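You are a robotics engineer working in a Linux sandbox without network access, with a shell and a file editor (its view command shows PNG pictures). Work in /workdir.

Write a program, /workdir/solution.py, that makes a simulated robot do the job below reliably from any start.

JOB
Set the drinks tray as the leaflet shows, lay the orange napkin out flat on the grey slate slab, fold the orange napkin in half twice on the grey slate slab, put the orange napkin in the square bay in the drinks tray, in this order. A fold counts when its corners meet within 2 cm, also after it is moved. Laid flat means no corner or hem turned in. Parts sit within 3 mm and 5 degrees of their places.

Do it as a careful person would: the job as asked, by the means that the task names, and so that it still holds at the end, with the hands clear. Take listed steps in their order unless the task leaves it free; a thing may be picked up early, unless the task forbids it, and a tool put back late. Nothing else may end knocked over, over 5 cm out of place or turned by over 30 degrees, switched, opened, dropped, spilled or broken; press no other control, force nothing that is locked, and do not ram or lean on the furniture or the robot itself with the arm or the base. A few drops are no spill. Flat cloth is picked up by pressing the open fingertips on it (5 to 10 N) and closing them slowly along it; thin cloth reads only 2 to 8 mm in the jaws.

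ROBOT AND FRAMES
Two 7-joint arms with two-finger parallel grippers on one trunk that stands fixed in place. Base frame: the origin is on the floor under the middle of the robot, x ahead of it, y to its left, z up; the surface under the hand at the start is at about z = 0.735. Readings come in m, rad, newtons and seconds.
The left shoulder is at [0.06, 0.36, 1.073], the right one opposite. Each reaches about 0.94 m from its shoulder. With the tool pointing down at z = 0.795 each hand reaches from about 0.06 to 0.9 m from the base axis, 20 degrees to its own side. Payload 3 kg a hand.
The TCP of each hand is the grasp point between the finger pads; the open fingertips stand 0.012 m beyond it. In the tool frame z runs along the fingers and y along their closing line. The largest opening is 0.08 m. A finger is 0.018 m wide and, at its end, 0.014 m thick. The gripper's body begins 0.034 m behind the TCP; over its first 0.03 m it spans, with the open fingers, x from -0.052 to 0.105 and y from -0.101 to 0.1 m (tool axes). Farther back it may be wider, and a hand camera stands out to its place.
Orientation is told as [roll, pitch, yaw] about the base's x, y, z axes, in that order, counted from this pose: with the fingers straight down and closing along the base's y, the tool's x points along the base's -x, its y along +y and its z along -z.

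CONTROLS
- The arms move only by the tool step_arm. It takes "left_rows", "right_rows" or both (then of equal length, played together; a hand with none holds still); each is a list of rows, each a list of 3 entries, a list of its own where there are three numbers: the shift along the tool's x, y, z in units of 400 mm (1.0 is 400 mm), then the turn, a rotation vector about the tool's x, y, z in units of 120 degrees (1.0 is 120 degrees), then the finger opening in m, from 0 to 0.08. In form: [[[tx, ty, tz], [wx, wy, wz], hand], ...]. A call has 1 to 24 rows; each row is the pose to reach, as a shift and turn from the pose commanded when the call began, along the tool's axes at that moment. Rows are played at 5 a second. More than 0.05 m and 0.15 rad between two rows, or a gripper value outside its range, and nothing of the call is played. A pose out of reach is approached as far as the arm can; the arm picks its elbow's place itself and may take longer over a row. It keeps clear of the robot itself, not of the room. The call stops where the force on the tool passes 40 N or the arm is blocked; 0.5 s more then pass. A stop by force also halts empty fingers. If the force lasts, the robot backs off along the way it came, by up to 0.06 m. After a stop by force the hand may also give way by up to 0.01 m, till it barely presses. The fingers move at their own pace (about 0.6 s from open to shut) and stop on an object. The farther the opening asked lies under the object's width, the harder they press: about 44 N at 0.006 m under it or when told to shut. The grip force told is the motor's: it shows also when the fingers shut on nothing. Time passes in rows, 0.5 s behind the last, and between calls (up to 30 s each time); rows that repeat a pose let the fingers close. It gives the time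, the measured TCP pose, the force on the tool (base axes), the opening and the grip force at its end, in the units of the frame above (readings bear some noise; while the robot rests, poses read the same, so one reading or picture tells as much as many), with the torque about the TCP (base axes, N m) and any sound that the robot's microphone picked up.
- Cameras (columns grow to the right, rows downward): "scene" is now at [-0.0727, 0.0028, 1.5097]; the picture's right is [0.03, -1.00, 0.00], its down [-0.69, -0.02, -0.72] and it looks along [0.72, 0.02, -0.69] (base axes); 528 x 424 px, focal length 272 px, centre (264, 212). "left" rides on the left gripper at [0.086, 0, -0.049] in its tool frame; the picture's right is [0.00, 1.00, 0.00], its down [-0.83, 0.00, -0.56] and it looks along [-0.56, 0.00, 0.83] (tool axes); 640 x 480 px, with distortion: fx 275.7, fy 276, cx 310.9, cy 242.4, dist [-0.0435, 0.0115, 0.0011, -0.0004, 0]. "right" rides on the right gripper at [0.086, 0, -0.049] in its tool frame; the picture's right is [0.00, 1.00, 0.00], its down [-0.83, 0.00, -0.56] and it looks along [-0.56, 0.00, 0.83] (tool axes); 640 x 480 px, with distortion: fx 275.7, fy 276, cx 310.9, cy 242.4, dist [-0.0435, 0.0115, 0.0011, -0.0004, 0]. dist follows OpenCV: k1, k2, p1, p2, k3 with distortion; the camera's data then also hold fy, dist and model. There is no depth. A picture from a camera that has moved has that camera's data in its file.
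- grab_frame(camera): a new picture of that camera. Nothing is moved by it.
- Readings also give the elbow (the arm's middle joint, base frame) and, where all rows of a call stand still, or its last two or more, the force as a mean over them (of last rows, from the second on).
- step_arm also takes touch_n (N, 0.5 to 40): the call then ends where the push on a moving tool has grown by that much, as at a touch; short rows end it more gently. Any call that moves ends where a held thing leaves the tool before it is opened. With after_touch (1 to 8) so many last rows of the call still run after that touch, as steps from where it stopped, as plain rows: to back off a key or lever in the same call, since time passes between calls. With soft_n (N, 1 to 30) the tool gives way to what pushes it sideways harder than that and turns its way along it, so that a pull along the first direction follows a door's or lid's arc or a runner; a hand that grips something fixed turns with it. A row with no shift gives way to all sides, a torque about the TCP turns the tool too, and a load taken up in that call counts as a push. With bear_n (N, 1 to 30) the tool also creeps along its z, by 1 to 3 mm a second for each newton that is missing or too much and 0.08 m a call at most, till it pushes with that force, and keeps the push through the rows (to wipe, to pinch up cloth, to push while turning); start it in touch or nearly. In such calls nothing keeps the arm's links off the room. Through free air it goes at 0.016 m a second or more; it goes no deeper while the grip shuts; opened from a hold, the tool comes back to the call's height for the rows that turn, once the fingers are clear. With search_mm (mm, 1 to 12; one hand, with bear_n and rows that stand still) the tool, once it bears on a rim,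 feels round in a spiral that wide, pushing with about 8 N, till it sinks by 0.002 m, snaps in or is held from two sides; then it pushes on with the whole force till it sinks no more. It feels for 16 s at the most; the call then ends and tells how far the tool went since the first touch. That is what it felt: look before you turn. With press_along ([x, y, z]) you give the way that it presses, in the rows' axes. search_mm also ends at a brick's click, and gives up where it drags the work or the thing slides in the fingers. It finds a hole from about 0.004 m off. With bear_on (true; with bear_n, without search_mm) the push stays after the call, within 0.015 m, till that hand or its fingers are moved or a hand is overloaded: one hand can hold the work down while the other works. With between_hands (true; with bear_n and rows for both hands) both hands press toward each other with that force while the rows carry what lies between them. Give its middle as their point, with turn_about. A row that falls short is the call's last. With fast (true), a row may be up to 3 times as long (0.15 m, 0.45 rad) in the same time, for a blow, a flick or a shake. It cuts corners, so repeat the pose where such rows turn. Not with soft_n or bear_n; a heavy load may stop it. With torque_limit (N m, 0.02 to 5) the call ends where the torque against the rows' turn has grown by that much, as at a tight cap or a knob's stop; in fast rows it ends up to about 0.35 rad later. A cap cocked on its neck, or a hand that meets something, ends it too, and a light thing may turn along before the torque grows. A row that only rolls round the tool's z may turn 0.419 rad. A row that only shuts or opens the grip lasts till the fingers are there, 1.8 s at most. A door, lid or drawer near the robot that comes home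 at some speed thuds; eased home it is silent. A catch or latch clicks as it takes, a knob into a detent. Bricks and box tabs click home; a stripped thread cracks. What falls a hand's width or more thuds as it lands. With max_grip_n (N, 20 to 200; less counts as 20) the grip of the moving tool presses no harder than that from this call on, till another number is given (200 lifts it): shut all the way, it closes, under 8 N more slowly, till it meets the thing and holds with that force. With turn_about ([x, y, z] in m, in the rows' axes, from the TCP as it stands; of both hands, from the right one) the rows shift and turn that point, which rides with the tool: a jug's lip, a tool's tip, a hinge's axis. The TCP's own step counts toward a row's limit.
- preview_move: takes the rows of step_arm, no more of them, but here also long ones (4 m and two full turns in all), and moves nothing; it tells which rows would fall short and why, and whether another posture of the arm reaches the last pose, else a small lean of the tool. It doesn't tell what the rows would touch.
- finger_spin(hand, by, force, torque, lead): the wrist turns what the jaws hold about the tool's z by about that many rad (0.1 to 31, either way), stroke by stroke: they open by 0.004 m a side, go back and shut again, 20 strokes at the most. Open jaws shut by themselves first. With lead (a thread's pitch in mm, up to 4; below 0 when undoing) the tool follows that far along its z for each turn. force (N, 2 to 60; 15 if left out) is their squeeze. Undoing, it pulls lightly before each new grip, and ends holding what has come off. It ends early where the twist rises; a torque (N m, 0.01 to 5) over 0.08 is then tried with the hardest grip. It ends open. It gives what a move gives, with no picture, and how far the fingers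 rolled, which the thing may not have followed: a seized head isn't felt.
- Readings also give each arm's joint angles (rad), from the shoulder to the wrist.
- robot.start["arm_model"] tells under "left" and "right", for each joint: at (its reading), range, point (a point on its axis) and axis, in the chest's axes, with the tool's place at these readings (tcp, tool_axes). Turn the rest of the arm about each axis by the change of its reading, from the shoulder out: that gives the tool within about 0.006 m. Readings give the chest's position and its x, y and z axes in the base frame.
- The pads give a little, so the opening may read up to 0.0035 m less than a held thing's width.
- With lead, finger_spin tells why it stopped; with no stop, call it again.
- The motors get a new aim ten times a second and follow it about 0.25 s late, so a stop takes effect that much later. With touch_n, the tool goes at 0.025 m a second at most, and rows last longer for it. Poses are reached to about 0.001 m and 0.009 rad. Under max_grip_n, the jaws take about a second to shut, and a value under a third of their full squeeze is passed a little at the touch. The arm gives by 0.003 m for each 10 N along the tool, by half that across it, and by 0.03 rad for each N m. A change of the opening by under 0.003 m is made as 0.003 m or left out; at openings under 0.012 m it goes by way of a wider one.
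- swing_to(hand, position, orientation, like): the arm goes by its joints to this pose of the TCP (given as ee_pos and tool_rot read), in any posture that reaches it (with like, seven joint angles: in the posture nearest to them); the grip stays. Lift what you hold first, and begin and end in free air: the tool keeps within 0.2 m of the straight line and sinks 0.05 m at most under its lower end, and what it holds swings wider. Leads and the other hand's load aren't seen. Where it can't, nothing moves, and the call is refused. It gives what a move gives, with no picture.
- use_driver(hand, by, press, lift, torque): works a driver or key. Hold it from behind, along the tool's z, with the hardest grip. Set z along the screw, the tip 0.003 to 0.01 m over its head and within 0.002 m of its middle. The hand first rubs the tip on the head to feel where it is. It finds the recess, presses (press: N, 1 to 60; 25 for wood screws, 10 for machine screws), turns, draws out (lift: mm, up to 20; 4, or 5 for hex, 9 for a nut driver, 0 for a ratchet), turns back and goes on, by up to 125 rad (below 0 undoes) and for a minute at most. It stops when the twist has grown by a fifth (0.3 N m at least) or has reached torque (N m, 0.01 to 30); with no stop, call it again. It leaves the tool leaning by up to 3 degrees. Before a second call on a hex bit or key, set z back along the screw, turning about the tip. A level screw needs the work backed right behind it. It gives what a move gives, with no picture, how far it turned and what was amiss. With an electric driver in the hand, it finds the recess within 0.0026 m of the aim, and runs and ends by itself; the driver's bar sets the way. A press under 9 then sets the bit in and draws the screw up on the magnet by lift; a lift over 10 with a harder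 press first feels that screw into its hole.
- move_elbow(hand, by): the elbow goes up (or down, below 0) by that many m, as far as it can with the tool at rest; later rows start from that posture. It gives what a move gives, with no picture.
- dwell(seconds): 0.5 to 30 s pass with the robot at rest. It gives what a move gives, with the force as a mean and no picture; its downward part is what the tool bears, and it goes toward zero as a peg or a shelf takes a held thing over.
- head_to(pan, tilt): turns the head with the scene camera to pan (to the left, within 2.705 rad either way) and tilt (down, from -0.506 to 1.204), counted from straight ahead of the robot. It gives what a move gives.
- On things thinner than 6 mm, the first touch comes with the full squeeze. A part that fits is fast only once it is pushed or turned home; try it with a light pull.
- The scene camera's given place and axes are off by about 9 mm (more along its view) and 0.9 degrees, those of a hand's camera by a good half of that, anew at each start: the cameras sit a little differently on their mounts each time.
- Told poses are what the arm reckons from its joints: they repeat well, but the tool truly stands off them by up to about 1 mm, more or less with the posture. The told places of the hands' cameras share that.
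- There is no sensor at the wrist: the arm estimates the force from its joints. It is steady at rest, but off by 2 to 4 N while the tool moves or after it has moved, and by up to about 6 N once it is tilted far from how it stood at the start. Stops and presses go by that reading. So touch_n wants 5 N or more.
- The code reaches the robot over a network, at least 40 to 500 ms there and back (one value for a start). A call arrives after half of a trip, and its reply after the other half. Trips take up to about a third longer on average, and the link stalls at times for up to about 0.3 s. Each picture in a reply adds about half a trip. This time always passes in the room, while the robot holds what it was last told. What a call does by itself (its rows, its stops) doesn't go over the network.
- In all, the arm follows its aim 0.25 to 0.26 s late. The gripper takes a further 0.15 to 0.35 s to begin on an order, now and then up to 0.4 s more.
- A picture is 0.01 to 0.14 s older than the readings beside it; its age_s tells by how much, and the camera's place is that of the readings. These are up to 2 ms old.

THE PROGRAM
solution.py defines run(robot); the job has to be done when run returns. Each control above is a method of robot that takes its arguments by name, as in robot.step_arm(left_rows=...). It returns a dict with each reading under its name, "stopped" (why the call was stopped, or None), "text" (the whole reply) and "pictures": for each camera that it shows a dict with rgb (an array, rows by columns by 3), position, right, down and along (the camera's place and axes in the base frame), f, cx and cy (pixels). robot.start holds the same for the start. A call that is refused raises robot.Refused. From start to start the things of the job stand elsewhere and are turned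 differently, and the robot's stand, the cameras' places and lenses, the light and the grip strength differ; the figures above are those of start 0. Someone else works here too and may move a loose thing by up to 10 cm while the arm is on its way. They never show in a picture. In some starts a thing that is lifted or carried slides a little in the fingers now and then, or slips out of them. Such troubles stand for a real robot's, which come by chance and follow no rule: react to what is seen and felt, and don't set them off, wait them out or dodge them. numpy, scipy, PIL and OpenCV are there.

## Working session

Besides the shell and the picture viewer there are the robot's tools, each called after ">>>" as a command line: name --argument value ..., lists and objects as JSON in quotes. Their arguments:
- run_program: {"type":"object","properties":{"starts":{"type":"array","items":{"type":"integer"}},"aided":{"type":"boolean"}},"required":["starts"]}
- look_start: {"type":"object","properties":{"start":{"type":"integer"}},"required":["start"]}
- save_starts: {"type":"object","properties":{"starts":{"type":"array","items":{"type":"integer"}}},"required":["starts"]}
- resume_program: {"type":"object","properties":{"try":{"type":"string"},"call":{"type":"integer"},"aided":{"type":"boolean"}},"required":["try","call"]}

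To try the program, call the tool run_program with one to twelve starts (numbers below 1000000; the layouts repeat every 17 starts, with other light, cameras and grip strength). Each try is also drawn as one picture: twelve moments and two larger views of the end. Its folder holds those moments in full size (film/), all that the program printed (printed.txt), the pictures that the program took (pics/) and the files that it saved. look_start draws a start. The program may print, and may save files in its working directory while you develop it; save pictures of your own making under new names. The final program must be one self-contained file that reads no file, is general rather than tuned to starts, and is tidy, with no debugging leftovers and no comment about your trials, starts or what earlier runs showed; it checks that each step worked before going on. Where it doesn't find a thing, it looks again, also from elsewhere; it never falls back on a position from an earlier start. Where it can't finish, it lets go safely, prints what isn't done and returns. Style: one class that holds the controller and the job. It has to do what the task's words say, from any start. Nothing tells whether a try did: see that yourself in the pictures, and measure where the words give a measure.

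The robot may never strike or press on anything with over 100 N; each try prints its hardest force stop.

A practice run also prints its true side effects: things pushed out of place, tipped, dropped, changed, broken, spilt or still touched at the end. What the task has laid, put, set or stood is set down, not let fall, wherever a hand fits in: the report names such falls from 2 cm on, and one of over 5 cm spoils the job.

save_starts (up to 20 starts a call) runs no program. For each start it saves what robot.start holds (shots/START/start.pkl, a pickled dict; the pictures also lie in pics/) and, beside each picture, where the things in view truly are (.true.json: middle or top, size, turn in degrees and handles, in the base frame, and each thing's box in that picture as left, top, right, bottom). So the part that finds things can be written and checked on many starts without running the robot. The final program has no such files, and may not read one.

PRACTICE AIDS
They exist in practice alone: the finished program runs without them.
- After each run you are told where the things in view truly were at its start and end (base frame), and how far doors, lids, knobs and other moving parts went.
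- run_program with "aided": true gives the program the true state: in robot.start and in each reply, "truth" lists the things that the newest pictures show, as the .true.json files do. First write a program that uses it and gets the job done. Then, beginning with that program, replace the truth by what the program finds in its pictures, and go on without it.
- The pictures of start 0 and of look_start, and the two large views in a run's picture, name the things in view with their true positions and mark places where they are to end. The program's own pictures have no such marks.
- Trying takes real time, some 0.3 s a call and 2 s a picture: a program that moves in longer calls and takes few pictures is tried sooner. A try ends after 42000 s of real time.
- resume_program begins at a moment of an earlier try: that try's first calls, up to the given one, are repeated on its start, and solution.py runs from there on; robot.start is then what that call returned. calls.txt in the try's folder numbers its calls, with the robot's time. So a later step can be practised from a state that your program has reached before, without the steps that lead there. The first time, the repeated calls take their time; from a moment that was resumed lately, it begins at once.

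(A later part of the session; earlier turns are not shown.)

```bash
cd /workdir && cat dev/p7_clothvision.py dev/p9_fold.py
```

```text
    # -------------------------------------------------------- seeing the napkin

    def see_slab(self, view):
        """The slab's low and high corner: the grey patch, with the napkin on it, left of the tray."""
        places = self.grid((0.45, self.tray[1]), (1.0, self.tray[1] + 0.7), 0.002)
        colours, seen = self.plan_view(view, at(places, TABLE))
        red, yellow, light = self.tones(view, colours)
        grey = seen & (red > -0.25) & (red + yellow < 0.08) & (light < -0.2)
        grey = places[self.largest(ndimage.binary_opening(grey, np.ones((5, 5))))]
        low, high = np.sort(grey, axis=0)[[40, -40]] if len(grey) > 5000 else np.zeros((2, 2))
        if np.any(high - low < NAPKIN + 0.02):
            return None
        border = self.grid(low + (-0.012, 0.03), (low[0] + 0.012, high[1] - 0.03), 0.0005)
        slope = ndimage.gaussian_filter(self.plan_view(view, at(border, TABLE))[0], (1.5, 4, 0), order=(1, 0, 0))
        low[0] = np.median(border[length(slope).argmax(axis=0), 0, 0])
        return np.array([low, (min(high[0], low[0] + SLAB_DEPTH), high[1])])

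    def find_slab(self):
        """Find the slab, the lanes on it that the tray leaves free, and what to keep clear of beside it."""
        for aside in (0.37, 0.3, 0.44):
            self.slab = self.see_slab(self.view_from_above(np.array([0.69, self.tray[1] + aside])))
            if self.slab is not None:
                break
        else:
            raise Unfinished("the slab is not found")
        tray_end = self.on_tray(TRAY_HALF * np.array([(1, 1), (1, -1), (-1, 1), (-1, -1)]))[:, 1].max()
        self.lanes = np.array([max(tray_end + 0.02, self.slab[0, 1]), self.slab[1, 1]])
        self.stage = np.array([self.slab[:, 0].mean(), self.lanes.mean()])
        beside = self.grid((self.slab[0, 0], self.slab[1, 1] + 0.028), self.slab[1] + (0.05, 0.2), 0.015).reshape(-1, 2)
        self.heap = np.concatenate([at(beside, TABLE + 0.01), at(beside, TABLE + 0.03), at(beside + (0, 0.07), TABLE + 0.05)])

    @property
    def edge(self):
        """How far ahead the table begins."""
        return self.slab[0, 0] - TABLE_MARGIN

    @staticmethod
    def largest(mask):
        labels, count = ndimage.label(mask)
        return labels == 1 + np.bincount(labels.ravel(), minlength=2)[1:].argmax()

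    def in_bay(self, points, margin=0.0):
        return np.all(np.abs(self.in_tray(points) - BAY_MIDDLE) < BAY_HALF - margin, axis=-1)

    def see_napkin(self, view, height=TABLE + 0.002, area=None):
        """The napkin's outline, anticlockwise in steps of 2 mm."""
        low, high = self.slab + [[0.003 - TABLE_MARGIN, -0.14], [0.06, 0.1]] if area is None else area
        places = self.grid(low, high, 0.001)
        colours, seen = self.plan_view(view, at(places, height))
        red, yellow, light = self.tones(view, colours)
        plain = np.all((places > self.slab[0] + 0.005) & (places < self.slab[1] - 0.005), axis=-1)
        plain &= np.any(np.abs(self.in_tray(places)) > TRAY_HALF + [0.03, 0.015], axis=-1)
        shining = plain & (red > 0.08) & (light > -0.1)
        plain |= self.in_bay(places, 0.005)
        orange = shining | np.where(plain, red > 0.25, ((red > 0.56) | (red > yellow + 0.24)) & (light > -0.55))
        mask = ndimage.binary_fill_holes(self.largest(ndimage.binary_opening(orange & seen, np.ones((3, 3)))))
        if mask.sum() < 3000:
            return None
        contour = max(cv2.findContours(mask.T.astype(np.uint8), cv2.RETR_EXTERNAL, cv2.CHAIN_APPROX_NONE)[0], key=len)[::-1, 0]
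        contour = low + 0.001 * ndimage.gaussian_filter1d(contour.astype(float), 1.5, axis=0, mode="wrap")
        run = np.append(0.0, np.cumsum(length(np.diff(contour, axis=0))))
        outline = np.column_stack([np.interp(np.arange(0, run[-1], 0.002), run, values) for values in contour.T])
        napkin = SimpleNamespace(outline=outline, share=1e-6 * mask.sum() / NAPKIN ** 2, centre=places[mask].mean(axis=0),
                                 corners=self.outline_corners(outline), points=self.quadrilateral(outline))
        napkin.sides = np.roll(napkin.points, -1, axis=0) - napkin.points
        napkin.whole = np.array([self.is_whole(outline, self.corner_near(napkin, point)) for point in napkin.points])
        return napkin

    @staticmethod
    def straight_run(points):
        """Direction and length of the straight stretch with which a piece of outline begins."""
        for count in range(8, len(points)):
            way = unit(points[count] - points[2])
            if np.abs((points[2:count] - points[2]) @ across(way)).max() > 0.0015 + 0.00004 * count:
                break
        return unit(points[min(count - 1, 20)] - points[2]), 0.002 * (count - 1)

    def corner_at(self, outline, index):
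        """A point of the outline with the two edges that leave it."""
        around = np.roll(outline, -index, axis=0)
        ways, runs = zip(self.straight_run(around), self.straight_run(np.roll(around[::-1], 1, axis=0)))
        return SimpleNamespace(index=index, point=around[0], ways=np.array(ways), runs=np.array(runs))

    def outline_corners(self, outline):
        """The outline's sharp points."""
        turn = wrap(bearing(np.roll(outline, -10, axis=0) - outline) - bearing(outline - np.roll(outline, 10, axis=0)))
        corners = []
        for index in np.flatnonzero((turn == ndimage.maximum_filter1d(turn, 15, mode="wrap")) & (turn > 0.7)):
            piece = outline.take(index + np.arange(-10, 11), axis=0, mode="wrap")
            corners.append(self.corner_at(outline, index + np.argmax(piece[5:-5] @ across(piece[0] - piece[-1])) - 5))
        return corners

    def corner_near(self, napkin, point, reach=0.015):
        return min((c for c in napkin.corners if length(c.point - point) < reach), key=lambda c: length(c.point - point), default=None)

    @staticmethod
    def quadrilateral(outline):
        """The four points of an outline that enclose the most, anticlockwise from the near right one."""
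        diagonals = heading(np.radians(cv2.minAreaRect(outline.astype(np.float32))[2] + np.arange(45, 360, 90)))
        points = outline[np.argmax(outline @ diagonals.T, axis=0)]
        for k in list(range(4)) * 2:
            points[k] = outline[np.argmax(outline @ across(points[k - 1] - points[k - 3]))]
        return np.roll(points, -points.sum(axis=1).argmin(), axis=0)

    @staticmethod
    def is_whole(outline, corner):
        """Whether two straight hems run right up to this point and meet there squarely."""
        if corner is None:
            return False
        around = np.roll(outline, -corner.index, axis=0)
        starts, ways = around[[9, -9]], unit(around[[24, -24]] - around[[9, -9]])
        return abs(ways[0] @ ways[1]) < 0.26 and np.abs(np.sum((corner.point - starts) * across(ways), axis=1)).max() < 0.008

    @staticmethod
    def stagger(napkin, k):
        """How far apart the outermost tips of the layers lie at a corner of the folded napkin."""
        near = napkin.outline[length(napkin.outline - napkin.points[k]) < 0.05]
        ways = unit([napkin.sides[k - 1] - napkin.sides[k - 3], napkin.sides[k - 2] - napkin.sides[k]])
        return length(np.subtract(*near[np.argmax(near @ (ways + 0.35 * ways[::-1]).T, axis=0)]))

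    def hanging_share(self):
        """How much of the napkin's face the head sees hanging between the hands."""
        view, (x, right, top), left = self.look("scene"), self.pose("right")[0], self.pose("left")[0][1]
        places = np.insert(self.grid((right - 0.05, top - 0.3), (left + 0.05, top), 0.004), 0, x, axis=-1)
        return self.largest(self.tones(view, self.plan_view(view, places)[0])[0] > 0.56).sum() * (0.004 / NAPKIN) ** 2

    @staticmethod
    def depth_in(napkin, point):
        return cv2.pointPolygonTest(napkin.outline.astype(np.float32), point.tolist(), True)

    # ------------------------------------------- folding and stowing the napkin

    @staticmethod
    def tip_pose(hand, spot, height, tilt, apart=0.0, turn=0.0):
        """The pose with the fingertips here, the jaws closing fore and aft, and the fingers tilted to point ahead."""
        axes = rotation(turn * UP) @ rotation([0.0, -tilt, 0.0]) @ attitude(ABREAST[hand], -apart)
        return at(spot, TABLE + height) - FINGER[0][0] * axes[:, 2], axes

    def folding_pose(self, hand, spot, height, apart, turn=0.0):
        """The pose as upright and as near to this height as the reach and the room allow, and its tilt."""
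        tilts = np.arange(0.0, 0.9, 0.02)
        positions, axes = map(np.array, zip(*(self.tip_pose(hand, spot, height + 0.015 * tilt, tilt, apart, turn) for tilt in tilts)))
        positions[:, 2] = np.maximum(positions[:, 2], TABLE + 0.006 - (axes[:, 2] @ HAND_CORNERS.T).min(axis=1))
        room = self.clearance(hand, positions, axes, 0.02, self.obstacles())
        best = np.argmax(5 * np.minimum(room, 0.005) + np.minimum(self.spare_reach(hand, positions, axes), 0.003))
        return self.within_reach(hand, positions[best], axes[best]), tilts[best]

    def slide_out(self, napkin, lane, overhang):
        """Draw the near hem out over the table's edge; gives its two corners."""
        self.draw_hem(napkin, NEAR, np.array([self.edge - overhang, lane]))
        depths, napkin = length(napkin.sides[[0, 2]]), self.survey_napkin()
        ends = napkin.outline[napkin.outline[:, 0] < self.edge + 0.045, 1]
        hems = napkin.points[[1, 2], 0] - depths
        self.note((hems, self.edge))
        if len(ends) < 4 or np.abs(hems - self.edge + overhang).max() > 0.012:
            raise Mishap("the napkin's hem does not lie along the table's edge")
        hems = (hems + self.edge - overhang) / 2
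        return {"right": np.array([hems[0], ends.min() + 0.002]), "left": np.array([hems[1], ends.max() - 0.003])}

    def scoop(self, lanes, strokes, apart):
        """Raise a finger of each hand under the overhanging hem and close on it, which takes all layers.

        Then each hand in turn strokes the hem out to its corner while the other one holds it.
        """
        crowded = np.ptp(list(lanes.values())) < 0.15

        def pose(hand, back, height, aside, opening=0.08):
            lean = apart[hand] + 10 * crowded * max(-aside, 0.0)
            ahead, up = (-back, height) + opening / 2 * heading(SCOOP_TILT) + FINGER[0][1] * lean * across(heading(SCOOP_TILT))
            return self.tip_pose(hand, (self.edge + ahead, lanes[hand] + SIDE[hand] * aside), up, SCOOP_TILT, lean)

        def close(hand, asides, openings):
            path = [(*pose(hand, 0.002, 0.005, aside, w), max(w - 0.004, min(openings))) for aside, w in np.broadcast(asides, openings)]
            self.play({hand: path}, max_grip_n=20)
            if not min(openings):
                self.play({hand: path[-1:]})
                self.pinching.add(hand)
                self.check_pinches()

        self.make_room_for(next(iter(lanes)))
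        for hand in lanes:
            position, axes = pose(hand, 0.05, 0.13, 0.05)
            upright = position + 0.06 * UP, attitude(ABREAST[hand])
            if not self.swing_arm(hand, *upright, EDGE_POSTURES[hand][0]):
                self.travel(hand, *upright)
                self.swing_arm(hand, *upright, EDGE_POSTURES[hand][0])
            self.swing_arm(hand, position, axes, EDGE_POSTURES[hand][1])
            self.through(hand, [pose(hand, 0.045, height, 0.05) for height in (0.06, -0.027)], 0.08, 0.025)
        for hand in reversed(lanes):
            for stops, step in ((((0.045, -0.027),), 0.02), (((0.002, -0.027), (0.002, -0.027), (0.002, 0.004)), 0.006)):
                self.through(hand, [pose(hand, *stop, -strokes[hand]) for stop in stops], step=step)
                self.check_arrival(hand, pose(hand, *stops[-1], -strokes[hand])[0])
            close(hand, -strokes[hand], np.linspace(0.08, 0.008 if self.pinching else 0.0, 20))
        for hand in [hand for hand in lanes if strokes[hand]]:
            if hand in self.pinching:
                close(hand, -strokes[hand], [0.008])
            close(hand, np.arange(-strokes[hand], 0.001, 0.005), [0.008])
            close(hand, 0.0, [0.004, 0.0])
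        self.rel('shut')
        if max(self.width(hand) for hand in lanes) > CROSSWISE:
            raise Mishap("the hem stands crosswise in the jaws")

    def take_hem(self, napkin, lane, insets, strokes, apart):
        """Get the near hem into the hands, each so far in from the corner named for it; gives the corners and the hands' lanes."""
        depth = length(napkin.sides[0])
        for overhang in OVERHANGS:
            try:
                corners = self.slide_out(napkin, lane, overhang)
                lanes = {hand: corners[side][1] - SIDE[side] * inset for hand, (side, inset) in insets.items()}
                self.scoop(lanes, strokes, apart)
                return corners, lanes
            except Mishap as mishap:
                self.note(mishap)
                self.release(insets)
                self.draw_hem(self.survey_napkin(), FAR, np.array([self.slab[0, 0] + 0.015 + depth, lane]))
                napkin = self.survey_napkin()
                if abs(length(napkin.sides[[0, 2]]) - depth).max() > 0.012:
                    break
        raise Mishap("the hands do not get hold of the napkin's hem")

    def far_corner(self, hand, point):
        """The corner near this point where the far hem of the lying half meets its side."""
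        napkin = self.see_napkin(self.look(hand), TABLE + 0.004)
        ahead, out = ((napkin.outline - point) * (1, SIDE[hand])).T if napkin else np.zeros((2, 0))
        side = out[(np.abs(ahead + 0.04) < 0.018) & (np.abs(out) < 0.045)]
        end = ahead[(np.abs(out - np.median(side) + 0.035) < 0.025) & (np.abs(ahead) < 0.045)] if len(side) else []
        if len(end) < 5:
            raise Mishap("the napkin has not followed the hands")
        return point + (np.median(end), SIDE[hand] * np.median(side))

    def folding_lane(self, width):
        """Where the middle of a napkin this wide has to lie for the right hand to fold it most upright."""
        lanes = np.arange(self.slab[0, 1] + 0.02 + width / 2, self.slab[1, 1] - 0.012 - width / 2, 0.007)
        return min(lanes, key=lambda lane: 0.1 * abs(lane - self.stage[1]) + sum(
            self.folding_pose("right", (self.slab[0, 0] + ahead, lane - width / 2 + 0.013), 0.009, 0.24)[1] for ahead in (0.115, 0.125, 0.145)))

    def fold(self, napkin, width, strokes, apart, allowance, thickest=CROSSWISE):
        """Take the near corners over to the far ones."""
        lane = self.folding_lane(width)
        corners, lanes = self.take_hem(napkin, lane, {hand: (hand, INSET) for hand in HANDS}, strokes, apart)
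        if max(self.width(hand) for hand in HANDS) > thickest:
            self.release(HANDS)
            raise Mishap("the hem is doubled over in the jaws")
        spare = {hand: self.edge - corners[hand][0] + 0.006 for hand in HANDS}

        def go(spots, stops, step, turn=0.0):
            routes = {hand: [self.folding_pose(hand, spot + ahead * heading(turn), height, apart[hand], turn)[0] for ahead, height in stops]
                      for hand, spot in spots.items()}
            self.together(routes, step)

        far, shift = self.slab[0, 0] + 0.008 + NAPKIN / 2, lane - width / 2 - corners["right"][1]
        spots = {hand: np.array([far - NAPKIN + spare[hand], lanes[hand] + shift]) for hand in HANDS}
        go(spots, ((0.055, 0.025), (0.0, 0.025), (0.04, 0.074), (0.111, 0.103)), 0.012)
        self.check_pinches()
        goals = {hand: self.far_corner(hand, np.array([far, corners[hand][1] + shift])) for hand in HANDS}
        self.rel('apex', [])
        line = unit(goals["left"] - goals["right"])
        spots = {hand: goals[hand] - SIDE[hand] * INSET * line + spare[hand] * across(line) + allowance[hand] for hand in HANDS}
        go(spots, ((-0.05, 0.063), (-0.02, 0.03), (0.0, 0.009)), 0.008, bearing(-across(line)))
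        self.rel('down')
        self.play({hand: [(*self.pose(hand), 0.02)] * 3 for hand in HANDS})
        self.pinching.clear()
        go(spots, ((0.01, 0.01), (0.02, 0.01), (0.03, 0.01), (0.02, 0.06)), 0.008, bearing(-across(line)))
        layers = 2 * NAPKIN / width
        stops = (-0.045, 0.016), (-0.022, 0.014), *[(-0.005, 0.002 + LAYER * layers)] * 2, (0.0, 0.04)
        self.stroke("left", (goals["left"] + goals["right"]) / 2, HEMS[FAR], stops, 0.07)
        for hand in HANDS[:1] if width < NAPKIN else HANDS:
            self.wipe_corner("left", goals[hand], 0.6 * SIDE[hand], layers)
        return self.check_folded(self.survey_napkin(), width, (2,) if width < NAPKIN else (1, 2))

    def check_folded(self, napkin, width, corners=()):
        """A layer that sticks out or is turned in shows in the outline's size or shape."""
        excess = length(napkin.sides[:3]) - (NAPKIN / 2, width, NAPKIN / 2)
        frame = napkin.points.astype(np.float32)
        bulge = max(abs(cv2.pointPolygonTest(frame, point.tolist(), True)) for point in napkin.outline)
        self.note((excess, round(bulge, 4), [round(self.stagger(napkin, k), 4) for k in corners]))
        if excess.max() > 0.017 or excess.min() < -0.02 or bulge > 0.016 or any(self.stagger(napkin, k) > 0.0195 for k in corners):
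            raise Mishap("the napkin's corners do not meet")
        return napkin

    def turn_napkin(self, napkin, turn, goal):
        """Press on the folded napkin's middle, turn it, and slide it to lie square at the goal."""
        place = np.array([goal[0], self.stage[1]])
        for _ in range(4):
            middle, askew = napkin.points.mean(axis=0), bearing(across(napkin.sides[3] - napkin.sides[1]) + napkin.sides[0] - napkin.sides[2])
            if not turn and abs(askew) < 0.15 and length(middle - goal) < 0.02:
                return napkin
            self.drag(middle, place, askew + np.pi / 2 * (length(napkin.sides[0]) > 0.2), turn - askew, 0.08)
            napkin, place, turn = self.survey_napkin(), goal, 0.0
        raise Mishap("the napkin does not follow the fingers")

    def find_bay(self, hand):
        """The middle of the bay, for which the tray is looked for anew if it has been moved."""
        if not self.tray_stays(self.look_down(hand, self.on_tray(BAY_MIDDLE)), 0.7):
            self.find_tray(hand)
        return self.on_tray(BAY_MIDDLE)

    def stow(self, napkin):
        """Take the folded napkin by its four hems, near the corners, and lay it in the bay."""
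        hand = "left" if self.on_tray(BAY_MIDDLE)[1] > self.tray[1] else "right"
        bay, turn = self.find_bay(hand), wrap(self.tray[2] + np.pi / 2, np.pi)
        lane = min(self.stage[1], self.shoulder[hand][1] + 0.655)
        napkin = self.turn_napkin(napkin, np.pi, np.array([self.slab[0, 0] + 0.09, lane]))
        corners, lanes = self.take_hem(napkin, lane, {hand: ("right", 0.045)}, {hand: 0.0}, {hand: 0.0})
        lane = lanes[hand]
        middle = bay + (lane - (corners["left"][1] + corners["right"][1]) / 2) * across(heading(turn))

        def over_bay(ahead, height, tilt=SCOOP_TILT):
            return self.within_reach(hand, *self.tip_pose(hand, middle + ahead * heading(turn), height, tilt, 0.0, turn))

        for route, step in (([self.tip_pose(hand, (self.edge + 0.06, lane), 0.14, SCOOP_TILT)], 0.012),
                            ([self.tip_pose(hand, (self.edge + 0.07, middle[1]), 0.15, SCOOP_TILT), over_bay(0.05, 0.155), over_bay(0.075, 0.14)], 0.02),
                            ([over_bay(0.04, 0.112), over_bay(-0.005, 0.075), over_bay(-0.046, 0.027, 0.5)], 0.01)):
            self.through(hand, route, step=step)
            self.rel('stow', ['scene', hand])
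            self.check_pinches()
            self.check_arrival(hand, route[-1][0])
        self.fingers(hand, [0.02] * 3)
        self.pinching.clear()
        self.through(hand, [over_bay(-0.086, 0.067, 0.5)], step=0.008)
        napkin = self.check_stowed(hand, self.find_bay(hand))
        self.wipe_corner(hand, napkin.points[0], bearing(napkin.points[0] - napkin.points[2]), 4)
        self.check_stowed(hand, self.on_tray(BAY_MIDDLE))

    def check_stowed(self, hand, bay):
        napkin = self.see_round(hand, bay)
        if not napkin or not self.in_bay(napkin.outline, -0.004).all():
            raise Mishap("the napkin does not lie within the bay")
        return self.check_folded(napkin, NAPKIN / 2)

    # ------------------------------------------------------------------ the job

    def serve_napkin(self):
        """Spread, fold and stow the napkin, beginning anew if a step spoils it."""
        self.find_slab()
        limits = itertools.cycle((DOUBLED, DOUBLED, CROSSWISE))
        while self.state["time_s"] < PATIENCE:
            try:
                folded, self.steps_done = self.steps_done > 1, 1
                napkin = self.spread_napkin(folded)
                self.steps_done = 2
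                napkin = self.fold(napkin, **FIRST_FOLD, thickest=next(limits))
                napkin = self.turn_napkin(napkin, np.pi / 2, np.array([self.slab[0, 0] + 0.15, self.folding_lane(NAPKIN / 2)]))
                napkin = self.fold(napkin, **SECOND_FOLD)
                self.steps_done = 3
                self.stow(napkin)
                return
            except Mishap as mishap:
                self.note(mishap)
                self.put_down()
        raise Unfinished("the napkin does not stay folded")

    def free_hands(self):
        """Lower what the hands hold till it touches, let go of it and bring them clear."""
        if self.pinching:
            self.put_down()
        for hand in HANDS:
            if self.held[hand]:
                part = self.carried(hand)
                for spot in self.halfway_spots(part, 0.04)[:1]:
                    self.bring(hand, self.pose(hand)[0] + spot - part.foot + 0.04 * UP, self.pose(hand)[1])
                self.move(hand, at(self.pose(hand)[0], TABLE), step=0.005, touch_n=6)
                self.let_go(hand, self.carried(hand))
        for hand in sorted(HANDS, key=lambda hand: -self.pose(hand)[0][0]):
            self.park(hand)

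    def run(self):
        try:
            self.set_tray()
            self.serve_napkin()
        except (Unfinished, self.robot.Refused) as trouble:
            print(f"Not done: {', '.join(STEPS[self.steps_done:])} ({trouble})")
        finally:
            with contextlib.suppress(self.robot.Refused):
                self.free_hands()
```

```bash
cd /workdir && cat dev/p8_cloth.py
```

```text
    # ------------------------------------------------------ handling the napkin

    def reaching(self, hand, position, yaw):
        """The pose at this place that leans away from the shoulder no more than the reach calls for."""
        about = np.cross(unit(at(position - self.shoulder[hand], 0.0)), UP)
        axes = rotation(np.arange(0, 1.1, 0.01)[:, None] * about) @ attitude(yaw)
        return position, axes[np.argmax(np.minimum(self.spare_reach(hand, position, axes), 0.008))]

    def ground(self, spot):
        return TRAY_FLOOR if self.in_bay(spot) else TABLE

    def on_cloth(self, spot):
        return at(spot, self.ground(spot) + ON_CLOTH)

    def footing(self, hand, spot, yaws, opening=0.044, height=0.0):
        """Tool axes that set both fingertips on this spot with room round the hand, or None."""
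        yaws = [yaw for yaw in yaws if abs(wrap(yaw - self.easy_yaw(hand, at(spot, TABLE)))) < 2.7]
        if not yaws or (not height and spot[0] < self.edge + 0.005):
            return None
        axes = Rotation.from_euler("yz", list(itertools.product(LEANS, yaws))).as_matrix() @ FINGERS_DOWN
        positions = np.tile(self.on_cloth(spot) + height * UP, (len(axes), 1))
        fits = np.minimum(self.spare_reach(hand, positions + 0.02 * UP, axes), self.clearance(hand, positions, axes, opening, self.obstacles())) > 0.007
        return axes[fits.argmax()] if fits.any() else None

    def either_way(self, hand, spot, yaw):
        easy = self.easy_yaw(hand, at(spot, TABLE))
        return sorted((yaw, yaw + np.pi), key=lambda angle: abs(wrap(angle - easy)))

    def check_arrival(self, hand, position):
        if length(self.pose(hand)[0] - position) > 0.012:
            raise Mishap(f"the {hand} hand did not get to its place")

    @staticmethod
    def check_room(hand, axes):
        if axes is None:
            raise Mishap(f"the {hand} hand has no room at the napkin")

    def hover(self, hand, spot, axes, opening=0.044, height=0.08):
        self.check_room(hand, axes)
        self.travel(hand, at(spot, TABLE + height), axes, opening)
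        self.check_arrival(hand, at(spot, TABLE + height))

    def touch_down(self, hand, spot, axes):
        self.move(hand, self.on_cloth(spot) + 0.016 * UP, axes, step=0.012)
        self.move(hand, self.on_cloth(spot) - 0.0135 * UP, axes, step=0.005, touch_n=6)
        self.check_arrival(hand, self.on_cloth(spot))

    def pinch(self, hand, spot, axes):
        """Press the open fingertips on the cloth and close them slowly along it."""
        self.check_room(hand, axes)
        self.touch_down(hand, spot, axes)
        for _ in range(3):
            openings = [min(self.width(hand), 0.08), *np.arange(min(self.width(hand), 0.08), 0.004, -0.005), 0.0, 0.0]
            if not self.fingers(hand, openings, bear_n=7, press_along=(-UP @ axes).tolist(), max_grip_n=20):
                break
        self.fingers(hand, [0.0])
        self.pinching.add(hand)
        self.check_pinches()

    def check_pinches(self):
        for hand in self.pinching:
            if self.width(hand) < THINNEST:
                raise Mishap(f"the napkin is not in the {hand} hand")

    def carry(self, routes, step=0.02):
        """Take the napkin through stops of (spot, height over the table, yaw), as many for each hand, easing in and out."""
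        stops = {hand: np.array([(*self.pose(hand)[0], self.yaw_of(hand))] + [(*spot, TABLE + height, yaw) for spot, height, yaw in route])
                 for hand, route in routes.items()}
        run = np.append(0.0, np.cumsum(np.max([length(np.diff(stop, axis=0) * (1, 1, 1, 0.2)) for stop in stops.values()], axis=0)))
        count = np.arange(1, int(run[-1] / step) + 5)
        speeds = np.minimum(np.minimum(count, count[::-1]), 4)
        rows = {hand: np.column_stack([np.interp(run[-1] * np.cumsum(speeds) / speeds.sum(), run, values) for values in stop.T])
                for hand, stop in stops.items()}
        self.together({hand: [self.reaching(hand, row[:3], row[3]) for row in rows[hand]] for hand in rows})
        self.check_pinches()
        for hand, stop in stops.items():
            self.check_arrival(hand, stop[-1, :3])

    def lay(self, ends, way, drop, run_up, step=0.02):
        """Bring the hanging napkin in on a gentle slope, so that its lower end trails, and lay it down up to the given stops."""
        routes = {hand: [(spot - (drop + run_up) * way, drop + 0.03, yaw), (spot - (drop - 0.025) * way, drop - 0.025, yaw), (spot, height, yaw)]
                  for hand, (spot, height, yaw) in ends.items()}
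        self.carry({hand: route[:1] for hand, route in routes.items()})
        self.carry({hand: route[1:] for hand, route in routes.items()}, step)

    def yaw_of(self, hand):
        return self.lean_and_twist(hand, *self.pose(hand))[1]

    def release(self, hands):
        self.play({hand: [(self.pose(hand)[0] + lift * UP, self.pose(hand)[1], 0.04) for lift in (0, 0, 0, 0, 0.01, 0.025, 0.04, 0.06)]
                   for hand in hands})
        self.pinching -= set(hands)

    def put_down(self):
        """Lower whatever the hands still have of the napkin over the slab, and let go of it."""
        self.pinching = {hand for hand in self.pinching if self.width(hand) >= THINNEST}
        if "left" in self.pinching and self.pose("left")[0][2] > TABLE + 0.16:
            self.pinching.discard("right")
        for hand in [hand for hand in HANDS if hand not in self.pinching]:
            self.release([hand])
            if hand == "right" or self.pinching:
                self.park(hand)
        if self.pinching:
            spots = {hand: np.maximum(self.pose(hand)[0][:2], (self.edge + 0.06, -np.inf)) for hand in self.pinching}
            height = max(TABLE + 0.04, *(self.pose(hand)[0][2] for hand in spots))
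            if len(spots) == 1 and height > TABLE + 0.06 and all(spot[1] > self.slab[0, 1] - 0.05 or spot[0] < self.edge + 0.11 for spot in spots.values()):
                spots = {hand: self.stage if hand == "left" else self.right_place() for hand in spots}
            stops = {hand: (at(self.pose(hand)[0], height), at(spot, height), at(spot, TABLE + 0.035)) for hand, spot in spots.items()}
            self.together({hand: [self.reaching(hand, stop, self.yaw_of(hand)) for stop in stops[hand]] for hand in stops}, step=0.02)
            self.release(spots)

    def drag(self, start, end, yaw, turn=0.0, opening=0.07):
        """Press the left fingertips on the napkin, and slide and turn it."""
        easy = self.easy_yaw("left", at(start, TABLE))
        yaw = easy - turn / 2 + wrap(yaw - easy + turn / 2, np.pi)
        shares = np.linspace(0, 1, 2 + int(abs(turn) / 0.8))
        spots = start + shares[:, None] * (end - start)
        for first in self.either_way("left", start, yaw) if abs(turn) < 0.8 else [yaw]:
            route = [self.footing("left", spot, [first + share * turn], opening) for spot, share in zip(spots, shares)]
            if all(axes is not None for axes in route):
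                break
        else:
            raise Mishap("the left hand has no room to slide the napkin")
        self.hover("left", start, route[0], opening)
        self.touch_down("left", start, route[0])
        self.through("left", list(zip(at(spots, self.pose("left")[0][2]), route)), step=0.008, bear_n=4, press_along=(-UP @ route[0]).tolist())
        self.move("left", self.pose("left")[0] + 0.05 * UP, step=0.015)

    def view_from_above(self, spot):
        self.make_room_for("left")
        axes = attitude(0.0, 0.39)
        self.travel("left", *self.within_reach("left", at(spot, TABLE + 0.33) - axes @ EYE, axes), 0.08)
        return self.look("left")

    def survey_napkin(self):
        for shift in ((-0.03, 0.0), (-0.06, -0.12), (-0.06, 0.1)):
            napkin = self.see_napkin(self.view_from_above(self.stage + shift))
            if napkin:
                return napkin
        raise Mishap("the napkin is not on the slab")

    def find_napkin(self):
        """The napkin on the slab, brought back there if it lies in the bay or before the tray."""
        with contextlib.suppress(Mishap):
            return self.survey_napkin()
        front = np.array([self.edge + 0.08, self.tray[1]])
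        for middle in (self.on_tray(BAY_MIDDLE), front + (0, 0.1), front - (0, 0.12)):
            hand = "left" if middle[1] > -0.05 else "right"
            napkin = self.see_round(hand, middle)
            grips = [(spot, self.footing(hand, spot, YAWS[::6], 0.06))
                     for spot in (napkin.centre, *(napkin.centre + napkin.points) / 2)] if napkin else []
            for spot, axes in [grip for grip in grips if grip[1] is not None][:1]:
                self.hover(hand, spot, axes, 0.06)
                self.pinch(hand, spot, axes)
                self.carry({hand: [(stop, 0.38, self.yaw_of(hand)) for stop in (spot, (front[0], spot[1]), self.right_place())]})
                self.put_down()
                return self.survey_napkin()
        raise Unfinished("the napkin is nowhere within reach")

    def look_down(self, hand, middle):
        self.make_room_for(hand)
        axes = attitude(0.0, 0.2)
        self.travel(hand, *self.within_reach(hand, at(middle - (0.06, 0.0), TABLE + 0.26) - axes @ EYE, axes), 0.08)
        return self.look(hand)

    def see_round(self, hand, middle):
        """What there is of the napkin round a place in the bay or beside the slab."""
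        area = np.maximum(middle - 0.15, (self.edge + 0.004, -np.inf)), middle + 0.15
        return self.see_napkin(self.look_down(hand, middle), self.on_cloth(middle)[2] - 0.008, area)

    def corner_below(self, hand, point, reach):
        """The napkin's corner at this point, as the hand hovering over it sees it now."""
        napkin = self.see_napkin(self.look(hand))
        if not napkin or length(napkin.outline - point).min() > reach:
            raise Mishap("the napkin no longer lies where it was seen")
        return self.corner_near(napkin, point, reach) or self.corner_at(napkin.outline, length(napkin.outline - point).argmin())

    # ----------------------------------------------------- spreading the napkin

    def right_place(self):
        """Where the right hand holds the napkin's near right corner."""
        return np.array([self.slab[0, 0] + 0.08, self.stage[1] - 0.125])

    def corner_grip(self, hand, point, side, inset=0.0):
        """Where and how to take a corner so that a hem, at best that towards the other hand, stands uncreased between the pads."""
        top = -SIDE[hand] * across(side)
        for (along, inward), turn in itertools.product(((top, side), (side, top)), (0.0, 0.3, -0.3)):
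            spot = point + INSET * along + inset * inward
            axes = self.footing(hand, spot, [bearing(along) + turn])
            if axes is not None:
                break
        return spot, axes

    def pinch_corner(self, hand, point, side, reach=0.03):
        for inset in (0.003, 0.006, 0.012):
            self.hover(hand, *self.corner_grip(hand, point, side))
            point = self.corner_below(hand, point, reach).point
            with contextlib.suppress(Mishap):
                return self.pinch(hand, *self.corner_grip(hand, point, side, inset))
            self.release([hand])
            self.check_pinches()
        raise Mishap(f"the {hand} hand does not get hold of the napkin's corner")

    def hem_grips(self, napkin, inset):
        """Grips some way along the edges that leave the corners, the best first."""
        grips = []
        for corner, k in itertools.product(napkin.corners, (0, 1)):
            run = np.clip(corner.runs[k] - 0.025, 0.025, 0.065)
            index = corner.index + (1 - 2 * k) * int(run / 0.002)
            before, point, after = napkin.outline.take([index - 6, index, index + 6], axis=0, mode="wrap")
            spot = point + inset * across(unit(after - before))
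            axes = self.footing("left", spot, self.either_way("left", spot, bearing(after - before)))
            merit = (min(corner.runs[k], 0.13) + min(corner.runs[1 - k], 0.05)) * (1 + self.is_whole(napkin.outline, corner))
            if axes is not None:
                grips.append((merit, spot, axes))
        return [grip[1:] for grip in sorted(grips, key=lambda grip: -grip[0])]

    def outermost(self, napkin, measure):
        """The corner that lies farthest out by this measure, be it a blunt one."""
        if not napkin:
            raise Mishap("the napkin is not where it was laid")
        reach = measure(napkin.outline)
        reach[[corner.index % len(reach) for corner in napkin.corners]] += 0.025
        return self.corner_at(napkin.outline, reach.argmax())

    def trail(self):
        """Let the napkin hang from the left hand and lay it down so that its lowest corner lies before the right hand."""
        goal = bend = self.right_place() - (0.035, 0.03)
        for _ in range(4):
            end = bend + (0.05, 0.27)
            self.make_room_for("left")
            self.carry({"left": [((self.pose("left")[0][:2] + self.stage) / 2, 0.3, self.yaw_of("left")), (bend + (0.02, 0.1), 0.39, 0.0),
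                                 (bend - (0, 0.25), 0.37, 0.0)]}, 0.035)
            self.carry({"left": [(bend, 0.24, 0.0), (end, 0.05, -0.4)]})
            self.travel("right", at(goal - (0, 0.03), TABLE + 0.19), attitude(ABREAST["right"]), 0.08)
            tip = self.outermost(self.see_napkin(self.look("right")), lambda points: length(points - end))
            if length(tip.point - end) < 0.22:
                self.release(["left"])
                self.make_room_for("left")
                self.pinch_corner("left", tip.point, tip.ways[1])
            elif tip.point[0] < self.edge + 0.012 or self.corner_grip("right", tip.point, tip.ways[0])[1] is None:
                bend = goal + np.clip(bend - tip.point, -0.03, (0.03, 0.0))
            else:
                return tip
        raise Mishap("no corner of the napkin came within the right hand's reach")

    def hang(self, spot, angle, most, yaws):
        """Lift the napkin with both hands, the right one over the spot, and part them till it is taut."""
        spots = {hand: self.pose(hand)[0][:2] for hand in HANDS}
        span = min(length(spots["left"] - spots["right"]), most)
        ends = {"left": spot + span * heading(angle), "right": spot}
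        self.carry({hand: [(spots[hand], 0.14, self.yaw_of(hand)), (ends[hand], 0.29, yaws[hand])] for hand in HANDS})
        self.move("left", at(spot + (most + 0.002) * heading(angle), TABLE + 0.29), step=0.004, touch_n=6)
        self.check_pinches()
        return length(self.pose("left")[0] - self.pose("right")[0]) - 0.004

    def leave_to_right_hand(self):
        """Let go with the left hand and look with it at the napkin, which the right one still holds."""
        self.release(["left"])
        axes = attitude(ABREAST["left"], 0.39)
        self.travel("left", at(self.stage + (-0.07, 0.12), TABLE + 0.3) - axes @ EYE, axes, 0.08)
        return self.see_napkin(self.look("left"))

    def first_grip(self, napkin, choice, top_only, folded):
        """Spot, axes and opening for picking the napkin up; a narrow pinch takes only the top layer."""
        inset, opening = (0.024, 0.032) if top_only or folded else (0.017, 0.044)
        grips = self.hem_grips(napkin, inset)[:5] or [(napkin.centre, self.footing("left", napkin.centre, YAWS[::6]))]
        if folded:
            side = unit(napkin.sides[1])
            spot = napkin.points[2] - 0.06 * side + (inset + 0.004) * across(side)
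            grips = [(spot, self.footing("left", spot, self.either_way("left", spot, bearing(side))))]
        return *grips[choice % len(grips)], opening

    def take_next_corner(self):
        """Lay the napkin down aslant and take the corner that trails with the left hand; tells whether that is next to the right hand's."""
        place, yaws = self.right_place(), {"left": self.yaw_of("left"), "right": ABREAST["right"]}
        span = self.hang(place + (-0.07, 0.04), 1.0, 0.34, yaws)
        slant = min(np.clip(np.arccos(min(NAPKIN / (span + 0.035), 1.0)), 0.4, 0.75) + 0.2,
                    np.arcsin(min((self.slab[1, 1] - 0.065 - place[1]) / span, 1.0)))
        self.lay({"left": (place + span * heading(slant), 0.03, yaws["left"]), "right": (place, 0.035, yaws["right"])},
                 heading(slant + 0.15 - np.pi / 2), 0.19, 0.06)
        corner = self.outermost(self.leave_to_right_hand(), lambda points: points @ heading(slant + 1.75) - (length(points - place) < 0.14))
        apart = place - corner.point
        if length(apart) < 0.175:
            self.release(["right"])
            self.make_room_for("left")
        else:
            self.carry({"right": [(corner.point + max(length(apart), 0.2) * unit(apart), 0.03, bearing(-apart))]})
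        self.pinch_corner("left", corner.point, corner.ways[1], 0.05)
        return 0.175 <= length(apart) < 0.31

    def open_out(self, spot, axes, opening):
        """Pick the napkin up here, and go from corner to corner till two neighbouring ones are in the hands."""
        self.hover("left", spot, axes, opening)
        self.pinch("left", spot, axes)
        for _ in range(4):
            if "right" not in self.pinching:
                tip = self.trail()
                self.pinch_corner("right", tip.point, tip.ways[0])
            if self.take_next_corner():
                return
        raise Mishap("no two neighbouring corners of the napkin came to light")

    def take_near_corners(self, napkin):
        along = unit(napkin.sides[NEAR])
        self.hover("left", napkin.points[3] - 0.1 * along, attitude(ABREAST["left"]), height=0.16)
        self.pinch_corner("right", napkin.points[0], across(along))
        self.pinch_corner("left", napkin.points[3], across(along), 0.04)

    def lay_out(self):
        """Hang the napkin from two corners and lay it down, if it hangs open with those over the table's edge, where they uncurl."""
        self.creased_hem = NEAR
        span = self.hang(self.stage - (0.06, 0.117), np.pi / 2, NAPKIN - 0.022, ABREAST)
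        hangs_open = any(self.hanging_share() > 0.56 for _ in range(4))
        shoulder = self.shoulder["right"]
        middle = self.stage[1] - 0.025 * ramp(self.stage[1] - shoulder[1], 0.7, 0.745)
        lanes = {hand: middle + SIDE[hand] * span / 2 for hand in HANDS}
        far = shoulder[0] + np.sqrt(0.925 ** 2 - (lanes["right"] - shoulder[1]) ** 2)
        near, height, drop = (np.clip(far - 0.3, self.edge - 0.055, self.edge - 0.045), 0.012, 0.255) if hangs_open else (self.edge + 0.06, 0.035, 0.21)
        self.lay({hand: (np.array([near, lanes[hand]]), height, ABREAST[hand]) for hand in HANDS}, HEMS[NEAR], drop, min(far - near - drop, 0.1))
        napkin = self.leave_to_right_hand()
        self.make_room_for("right")
        if hangs_open and (not napkin or napkin.share < 0.42):
            self.carry({"right": [((near, lanes["right"]), 0.38, ABREAST["right"])]})
            raise Mishap("too little of the napkin lies on the table to let go of it")
        if hangs_open and napkin.share < 0.62:
            inward = 0.02 + 0.08 * ramp(napkin.share, 0.62, 0.52)
            self.carry({"right": [((near + ahead, lanes["right"]), 0.035, ABREAST["right"]) for ahead in (0.0, inward)]}, 0.01)
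        self.release(["right"])

    def draw_hem(self, napkin, k, goal):
        """Slide the napkin by one hem till that lies square with its middle at the goal."""
        side = unit(napkin.sides[k])
        starts = np.linspace(napkin.points[k] + napkin.sides[k] / 2 + 0.035 * across(side), napkin.centre, 8)
        start = max(starts, key=lambda point: min(0.012, *(self.depth_in(napkin, point + off * side) for off in (-0.04, 0.04))))
        turn = np.clip(wrap(bearing(across(HEMS[k])) - bearing(side)), -0.5, 0.5)
        self.drag(start, goal - 0.035 * HEMS[k] + start - starts[0], bearing(across(side)), turn)

    def stroke(self, hand, spot, way, stops, opening):
        """Pass the fingertips over the cloth through stops of (distance from the spot along this way, height), if there is room."""
        axes = self.footing(hand, spot + stops[-1][0] * way, self.either_way(hand, spot, bearing(way)), opening)
        if axes is None:
            return False
        lowest = self.ground(spot) + np.abs(axes[2, [2, 0]]) @ FINGER[0][:2]
        path = np.array([at(spot + ahead * way, lowest + up) for ahead, up in stops])
        if self.clearance(hand, path, np.tile(axes, (len(path), 1, 1)), opening, self.obstacles()).min() < 0.004:
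            return False
        self.make_room_for(hand)
        self.hover(hand, path[0], axes, opening, path[0, 2] - TABLE + 0.03)
        self.through(hand, [(position, axes) for position in path], step=0.008)
        return True

    def wipe_corner(self, hand, corner, outward, layers):
        """Stroke outwards over a corner, along a hem where room is short, and press it flat."""
        stops = np.array([(-0.06, 0.016), (-0.05, 0.005), (0.01, 0.004), *[(0.019, 0.001)] * 5, (0.025, 0.04)]) + (0.0, LAYER * (layers - 1))
        for turn, inset in ((0.0, 0.03), (0.45, 0.027), (-0.45, 0.027), (0.8, 0.025), (-0.8, 0.025), (0.0, 0.045)):
            if self.stroke(hand, corner - inset * heading(outward), heading(outward + turn), stops, 0.004):
                return

    def wipe_corners(self, napkin):
        """Wipe the corners that do not show whole."""
        frame = cv2.boxPoints(cv2.minAreaRect(napkin.outline.astype(np.float32))).astype(float)
        for point in napkin.points[~napkin.whole]:
            corner = frame[length(frame - point).argmin()]
            self.wipe_corner("left", corner, bearing(corner - frame.mean(axis=0)), 1)

    def turn_over_edge(self, napkin, quarters):
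        """Turn the open napkin and slide it out over the table's edge, which opens tucked corners as it is drawn back."""
        askew = bearing(napkin.sides[0] - napkin.sides[2])
        self.drag(napkin.points.mean(axis=0), np.array([self.edge + 0.075, self.stage[1] + 0.01]), askew, quarters * np.pi / 2 - askew, 0.08)
        self.creased_hem = (self.creased_hem + quarters) % 4

    def lies_flat(self, napkin):
        """Whether the napkin shows its full size on the slab; the far end of the creased hem may keep a dent."""
        on_slab = np.all((napkin.points > self.slab[0]) & (napkin.points < self.slab[1]))
        whole = np.delete(napkin.whole, 1) if self.creased_hem == RIGHT else napkin.whole
        shortfall = NAPKIN - length(napkin.sides).min() + 0.008 * np.sum(~whole)
        return on_slab and napkin.share > 0.985 and shortfall < 0.012

    def spread_napkin(self, folded):
        """Open the napkin, lay it down and draw it smooth, as often as it takes to see it lie flat.

        The hem by which it was held stays creased and would droop over the table's edge, so that is turned to the right.
        """
        limits = self.lanes - 0.005
        goals = (self.stage[0] - 0.015, np.clip(self.folding_lane(NAPKIN), *(limits + (NAPKIN / 2, -NAPKIN / 2)))) + NAPKIN / 2 * HEMS
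        drawn = wiped = combed = smoothed = rotated = laid = opened = failed = girth = 0
        self.creased_hem = NEAR
        while self.state["time_s"] < PATIENCE:
            try:
                napkin = self.find_napkin()
                flat = self.lies_flat(napkin) and (wiped or napkin.whole.all())
                rotated = rotated or self.creased_hem == RIGHT
                if flat and rotated and self.creased_hem in (RIGHT, NEAR):
                    return napkin
                sides = length(napkin.sides)
                near_hem = napkin.whole[[0, 3]].all() and abs(sides[NEAR] - NAPKIN + 0.005) < 0.02
                # A side that drawing does not lengthen ends in a hem that is curled up.
                if smoothed > 1 and combed < 2 and sides.sum() < girth + 0.004 and napkin.whole.all():
                    napkin.whole[[sides.argmin(), sides.argmin() - 3]] = False
                girth = sides.sum()
                if flat:
                    drawn = wiped = smoothed = 0
                    self.turn_over_edge(napkin, -1 if self.creased_hem == FAR else 1)
                elif napkin.outline[:, 0].min() < self.edge + (0.035 if napkin.share > 0.85 else 0.008) and napkin.share > 0.35 and not drawn:
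                    drawn += 1
                    self.draw_hem(napkin, FAR, goals[FAR])
                elif not napkin.whole.all() and napkin.share > 0.88 and not wiped:
                    wiped += 1
                    self.wipe_corners(napkin)
                elif not napkin.whole.all() and napkin.share > 0.9 and combed < 2:
                    drawn, wiped, smoothed, combed = 0, 0, 0, combed + 1
                    self.turn_over_edge(napkin, (0, -1, 1, 0)[napkin.whole.argmin()])
                elif napkin.whole.all() and napkin.share > 0.7 + 0.07 * smoothed and smoothed < 4:
                    smoothed += 1
                    k = np.sum((goals - napkin.points - napkin.sides / 2) * HEMS, axis=1).argmax()
                    x, y = goals[k] + 0.008 * HEMS[k]
                    self.draw_hem(napkin, k, np.array([x, np.clip(y, *limits)]))
                elif (near_hem and (opened or not folded) or napkin.share > 0.92) and laid < 2:
                    laid += 1
                    if self.corner_grip("right", napkin.points[0] + (0.01, 0), across(unit(napkin.sides[NEAR])))[1] is None:
                        self.draw_hem(napkin, NEAR, goals[NEAR] + 0.02 * HEMS[NEAR])
                        continue
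                    drawn = wiped = combed = smoothed = rotated = 0
                    self.take_near_corners(napkin)
                    self.lay_out()
                else:
                    drawn = wiped = combed = smoothed = rotated = laid = 0
                    grip = self.first_grip(napkin, opened * (napkin.share > 0.7) + failed // 2, failed % 2, folded and not opened)
                    opened += 1
                    self.open_out(*grip)
                    self.lay_out()
                failed = 0
            except Mishap as mishap:
                self.note(mishap)
                failed += 1
                self.put_down()
        raise Unfinished("the napkin does not lie flat")
```

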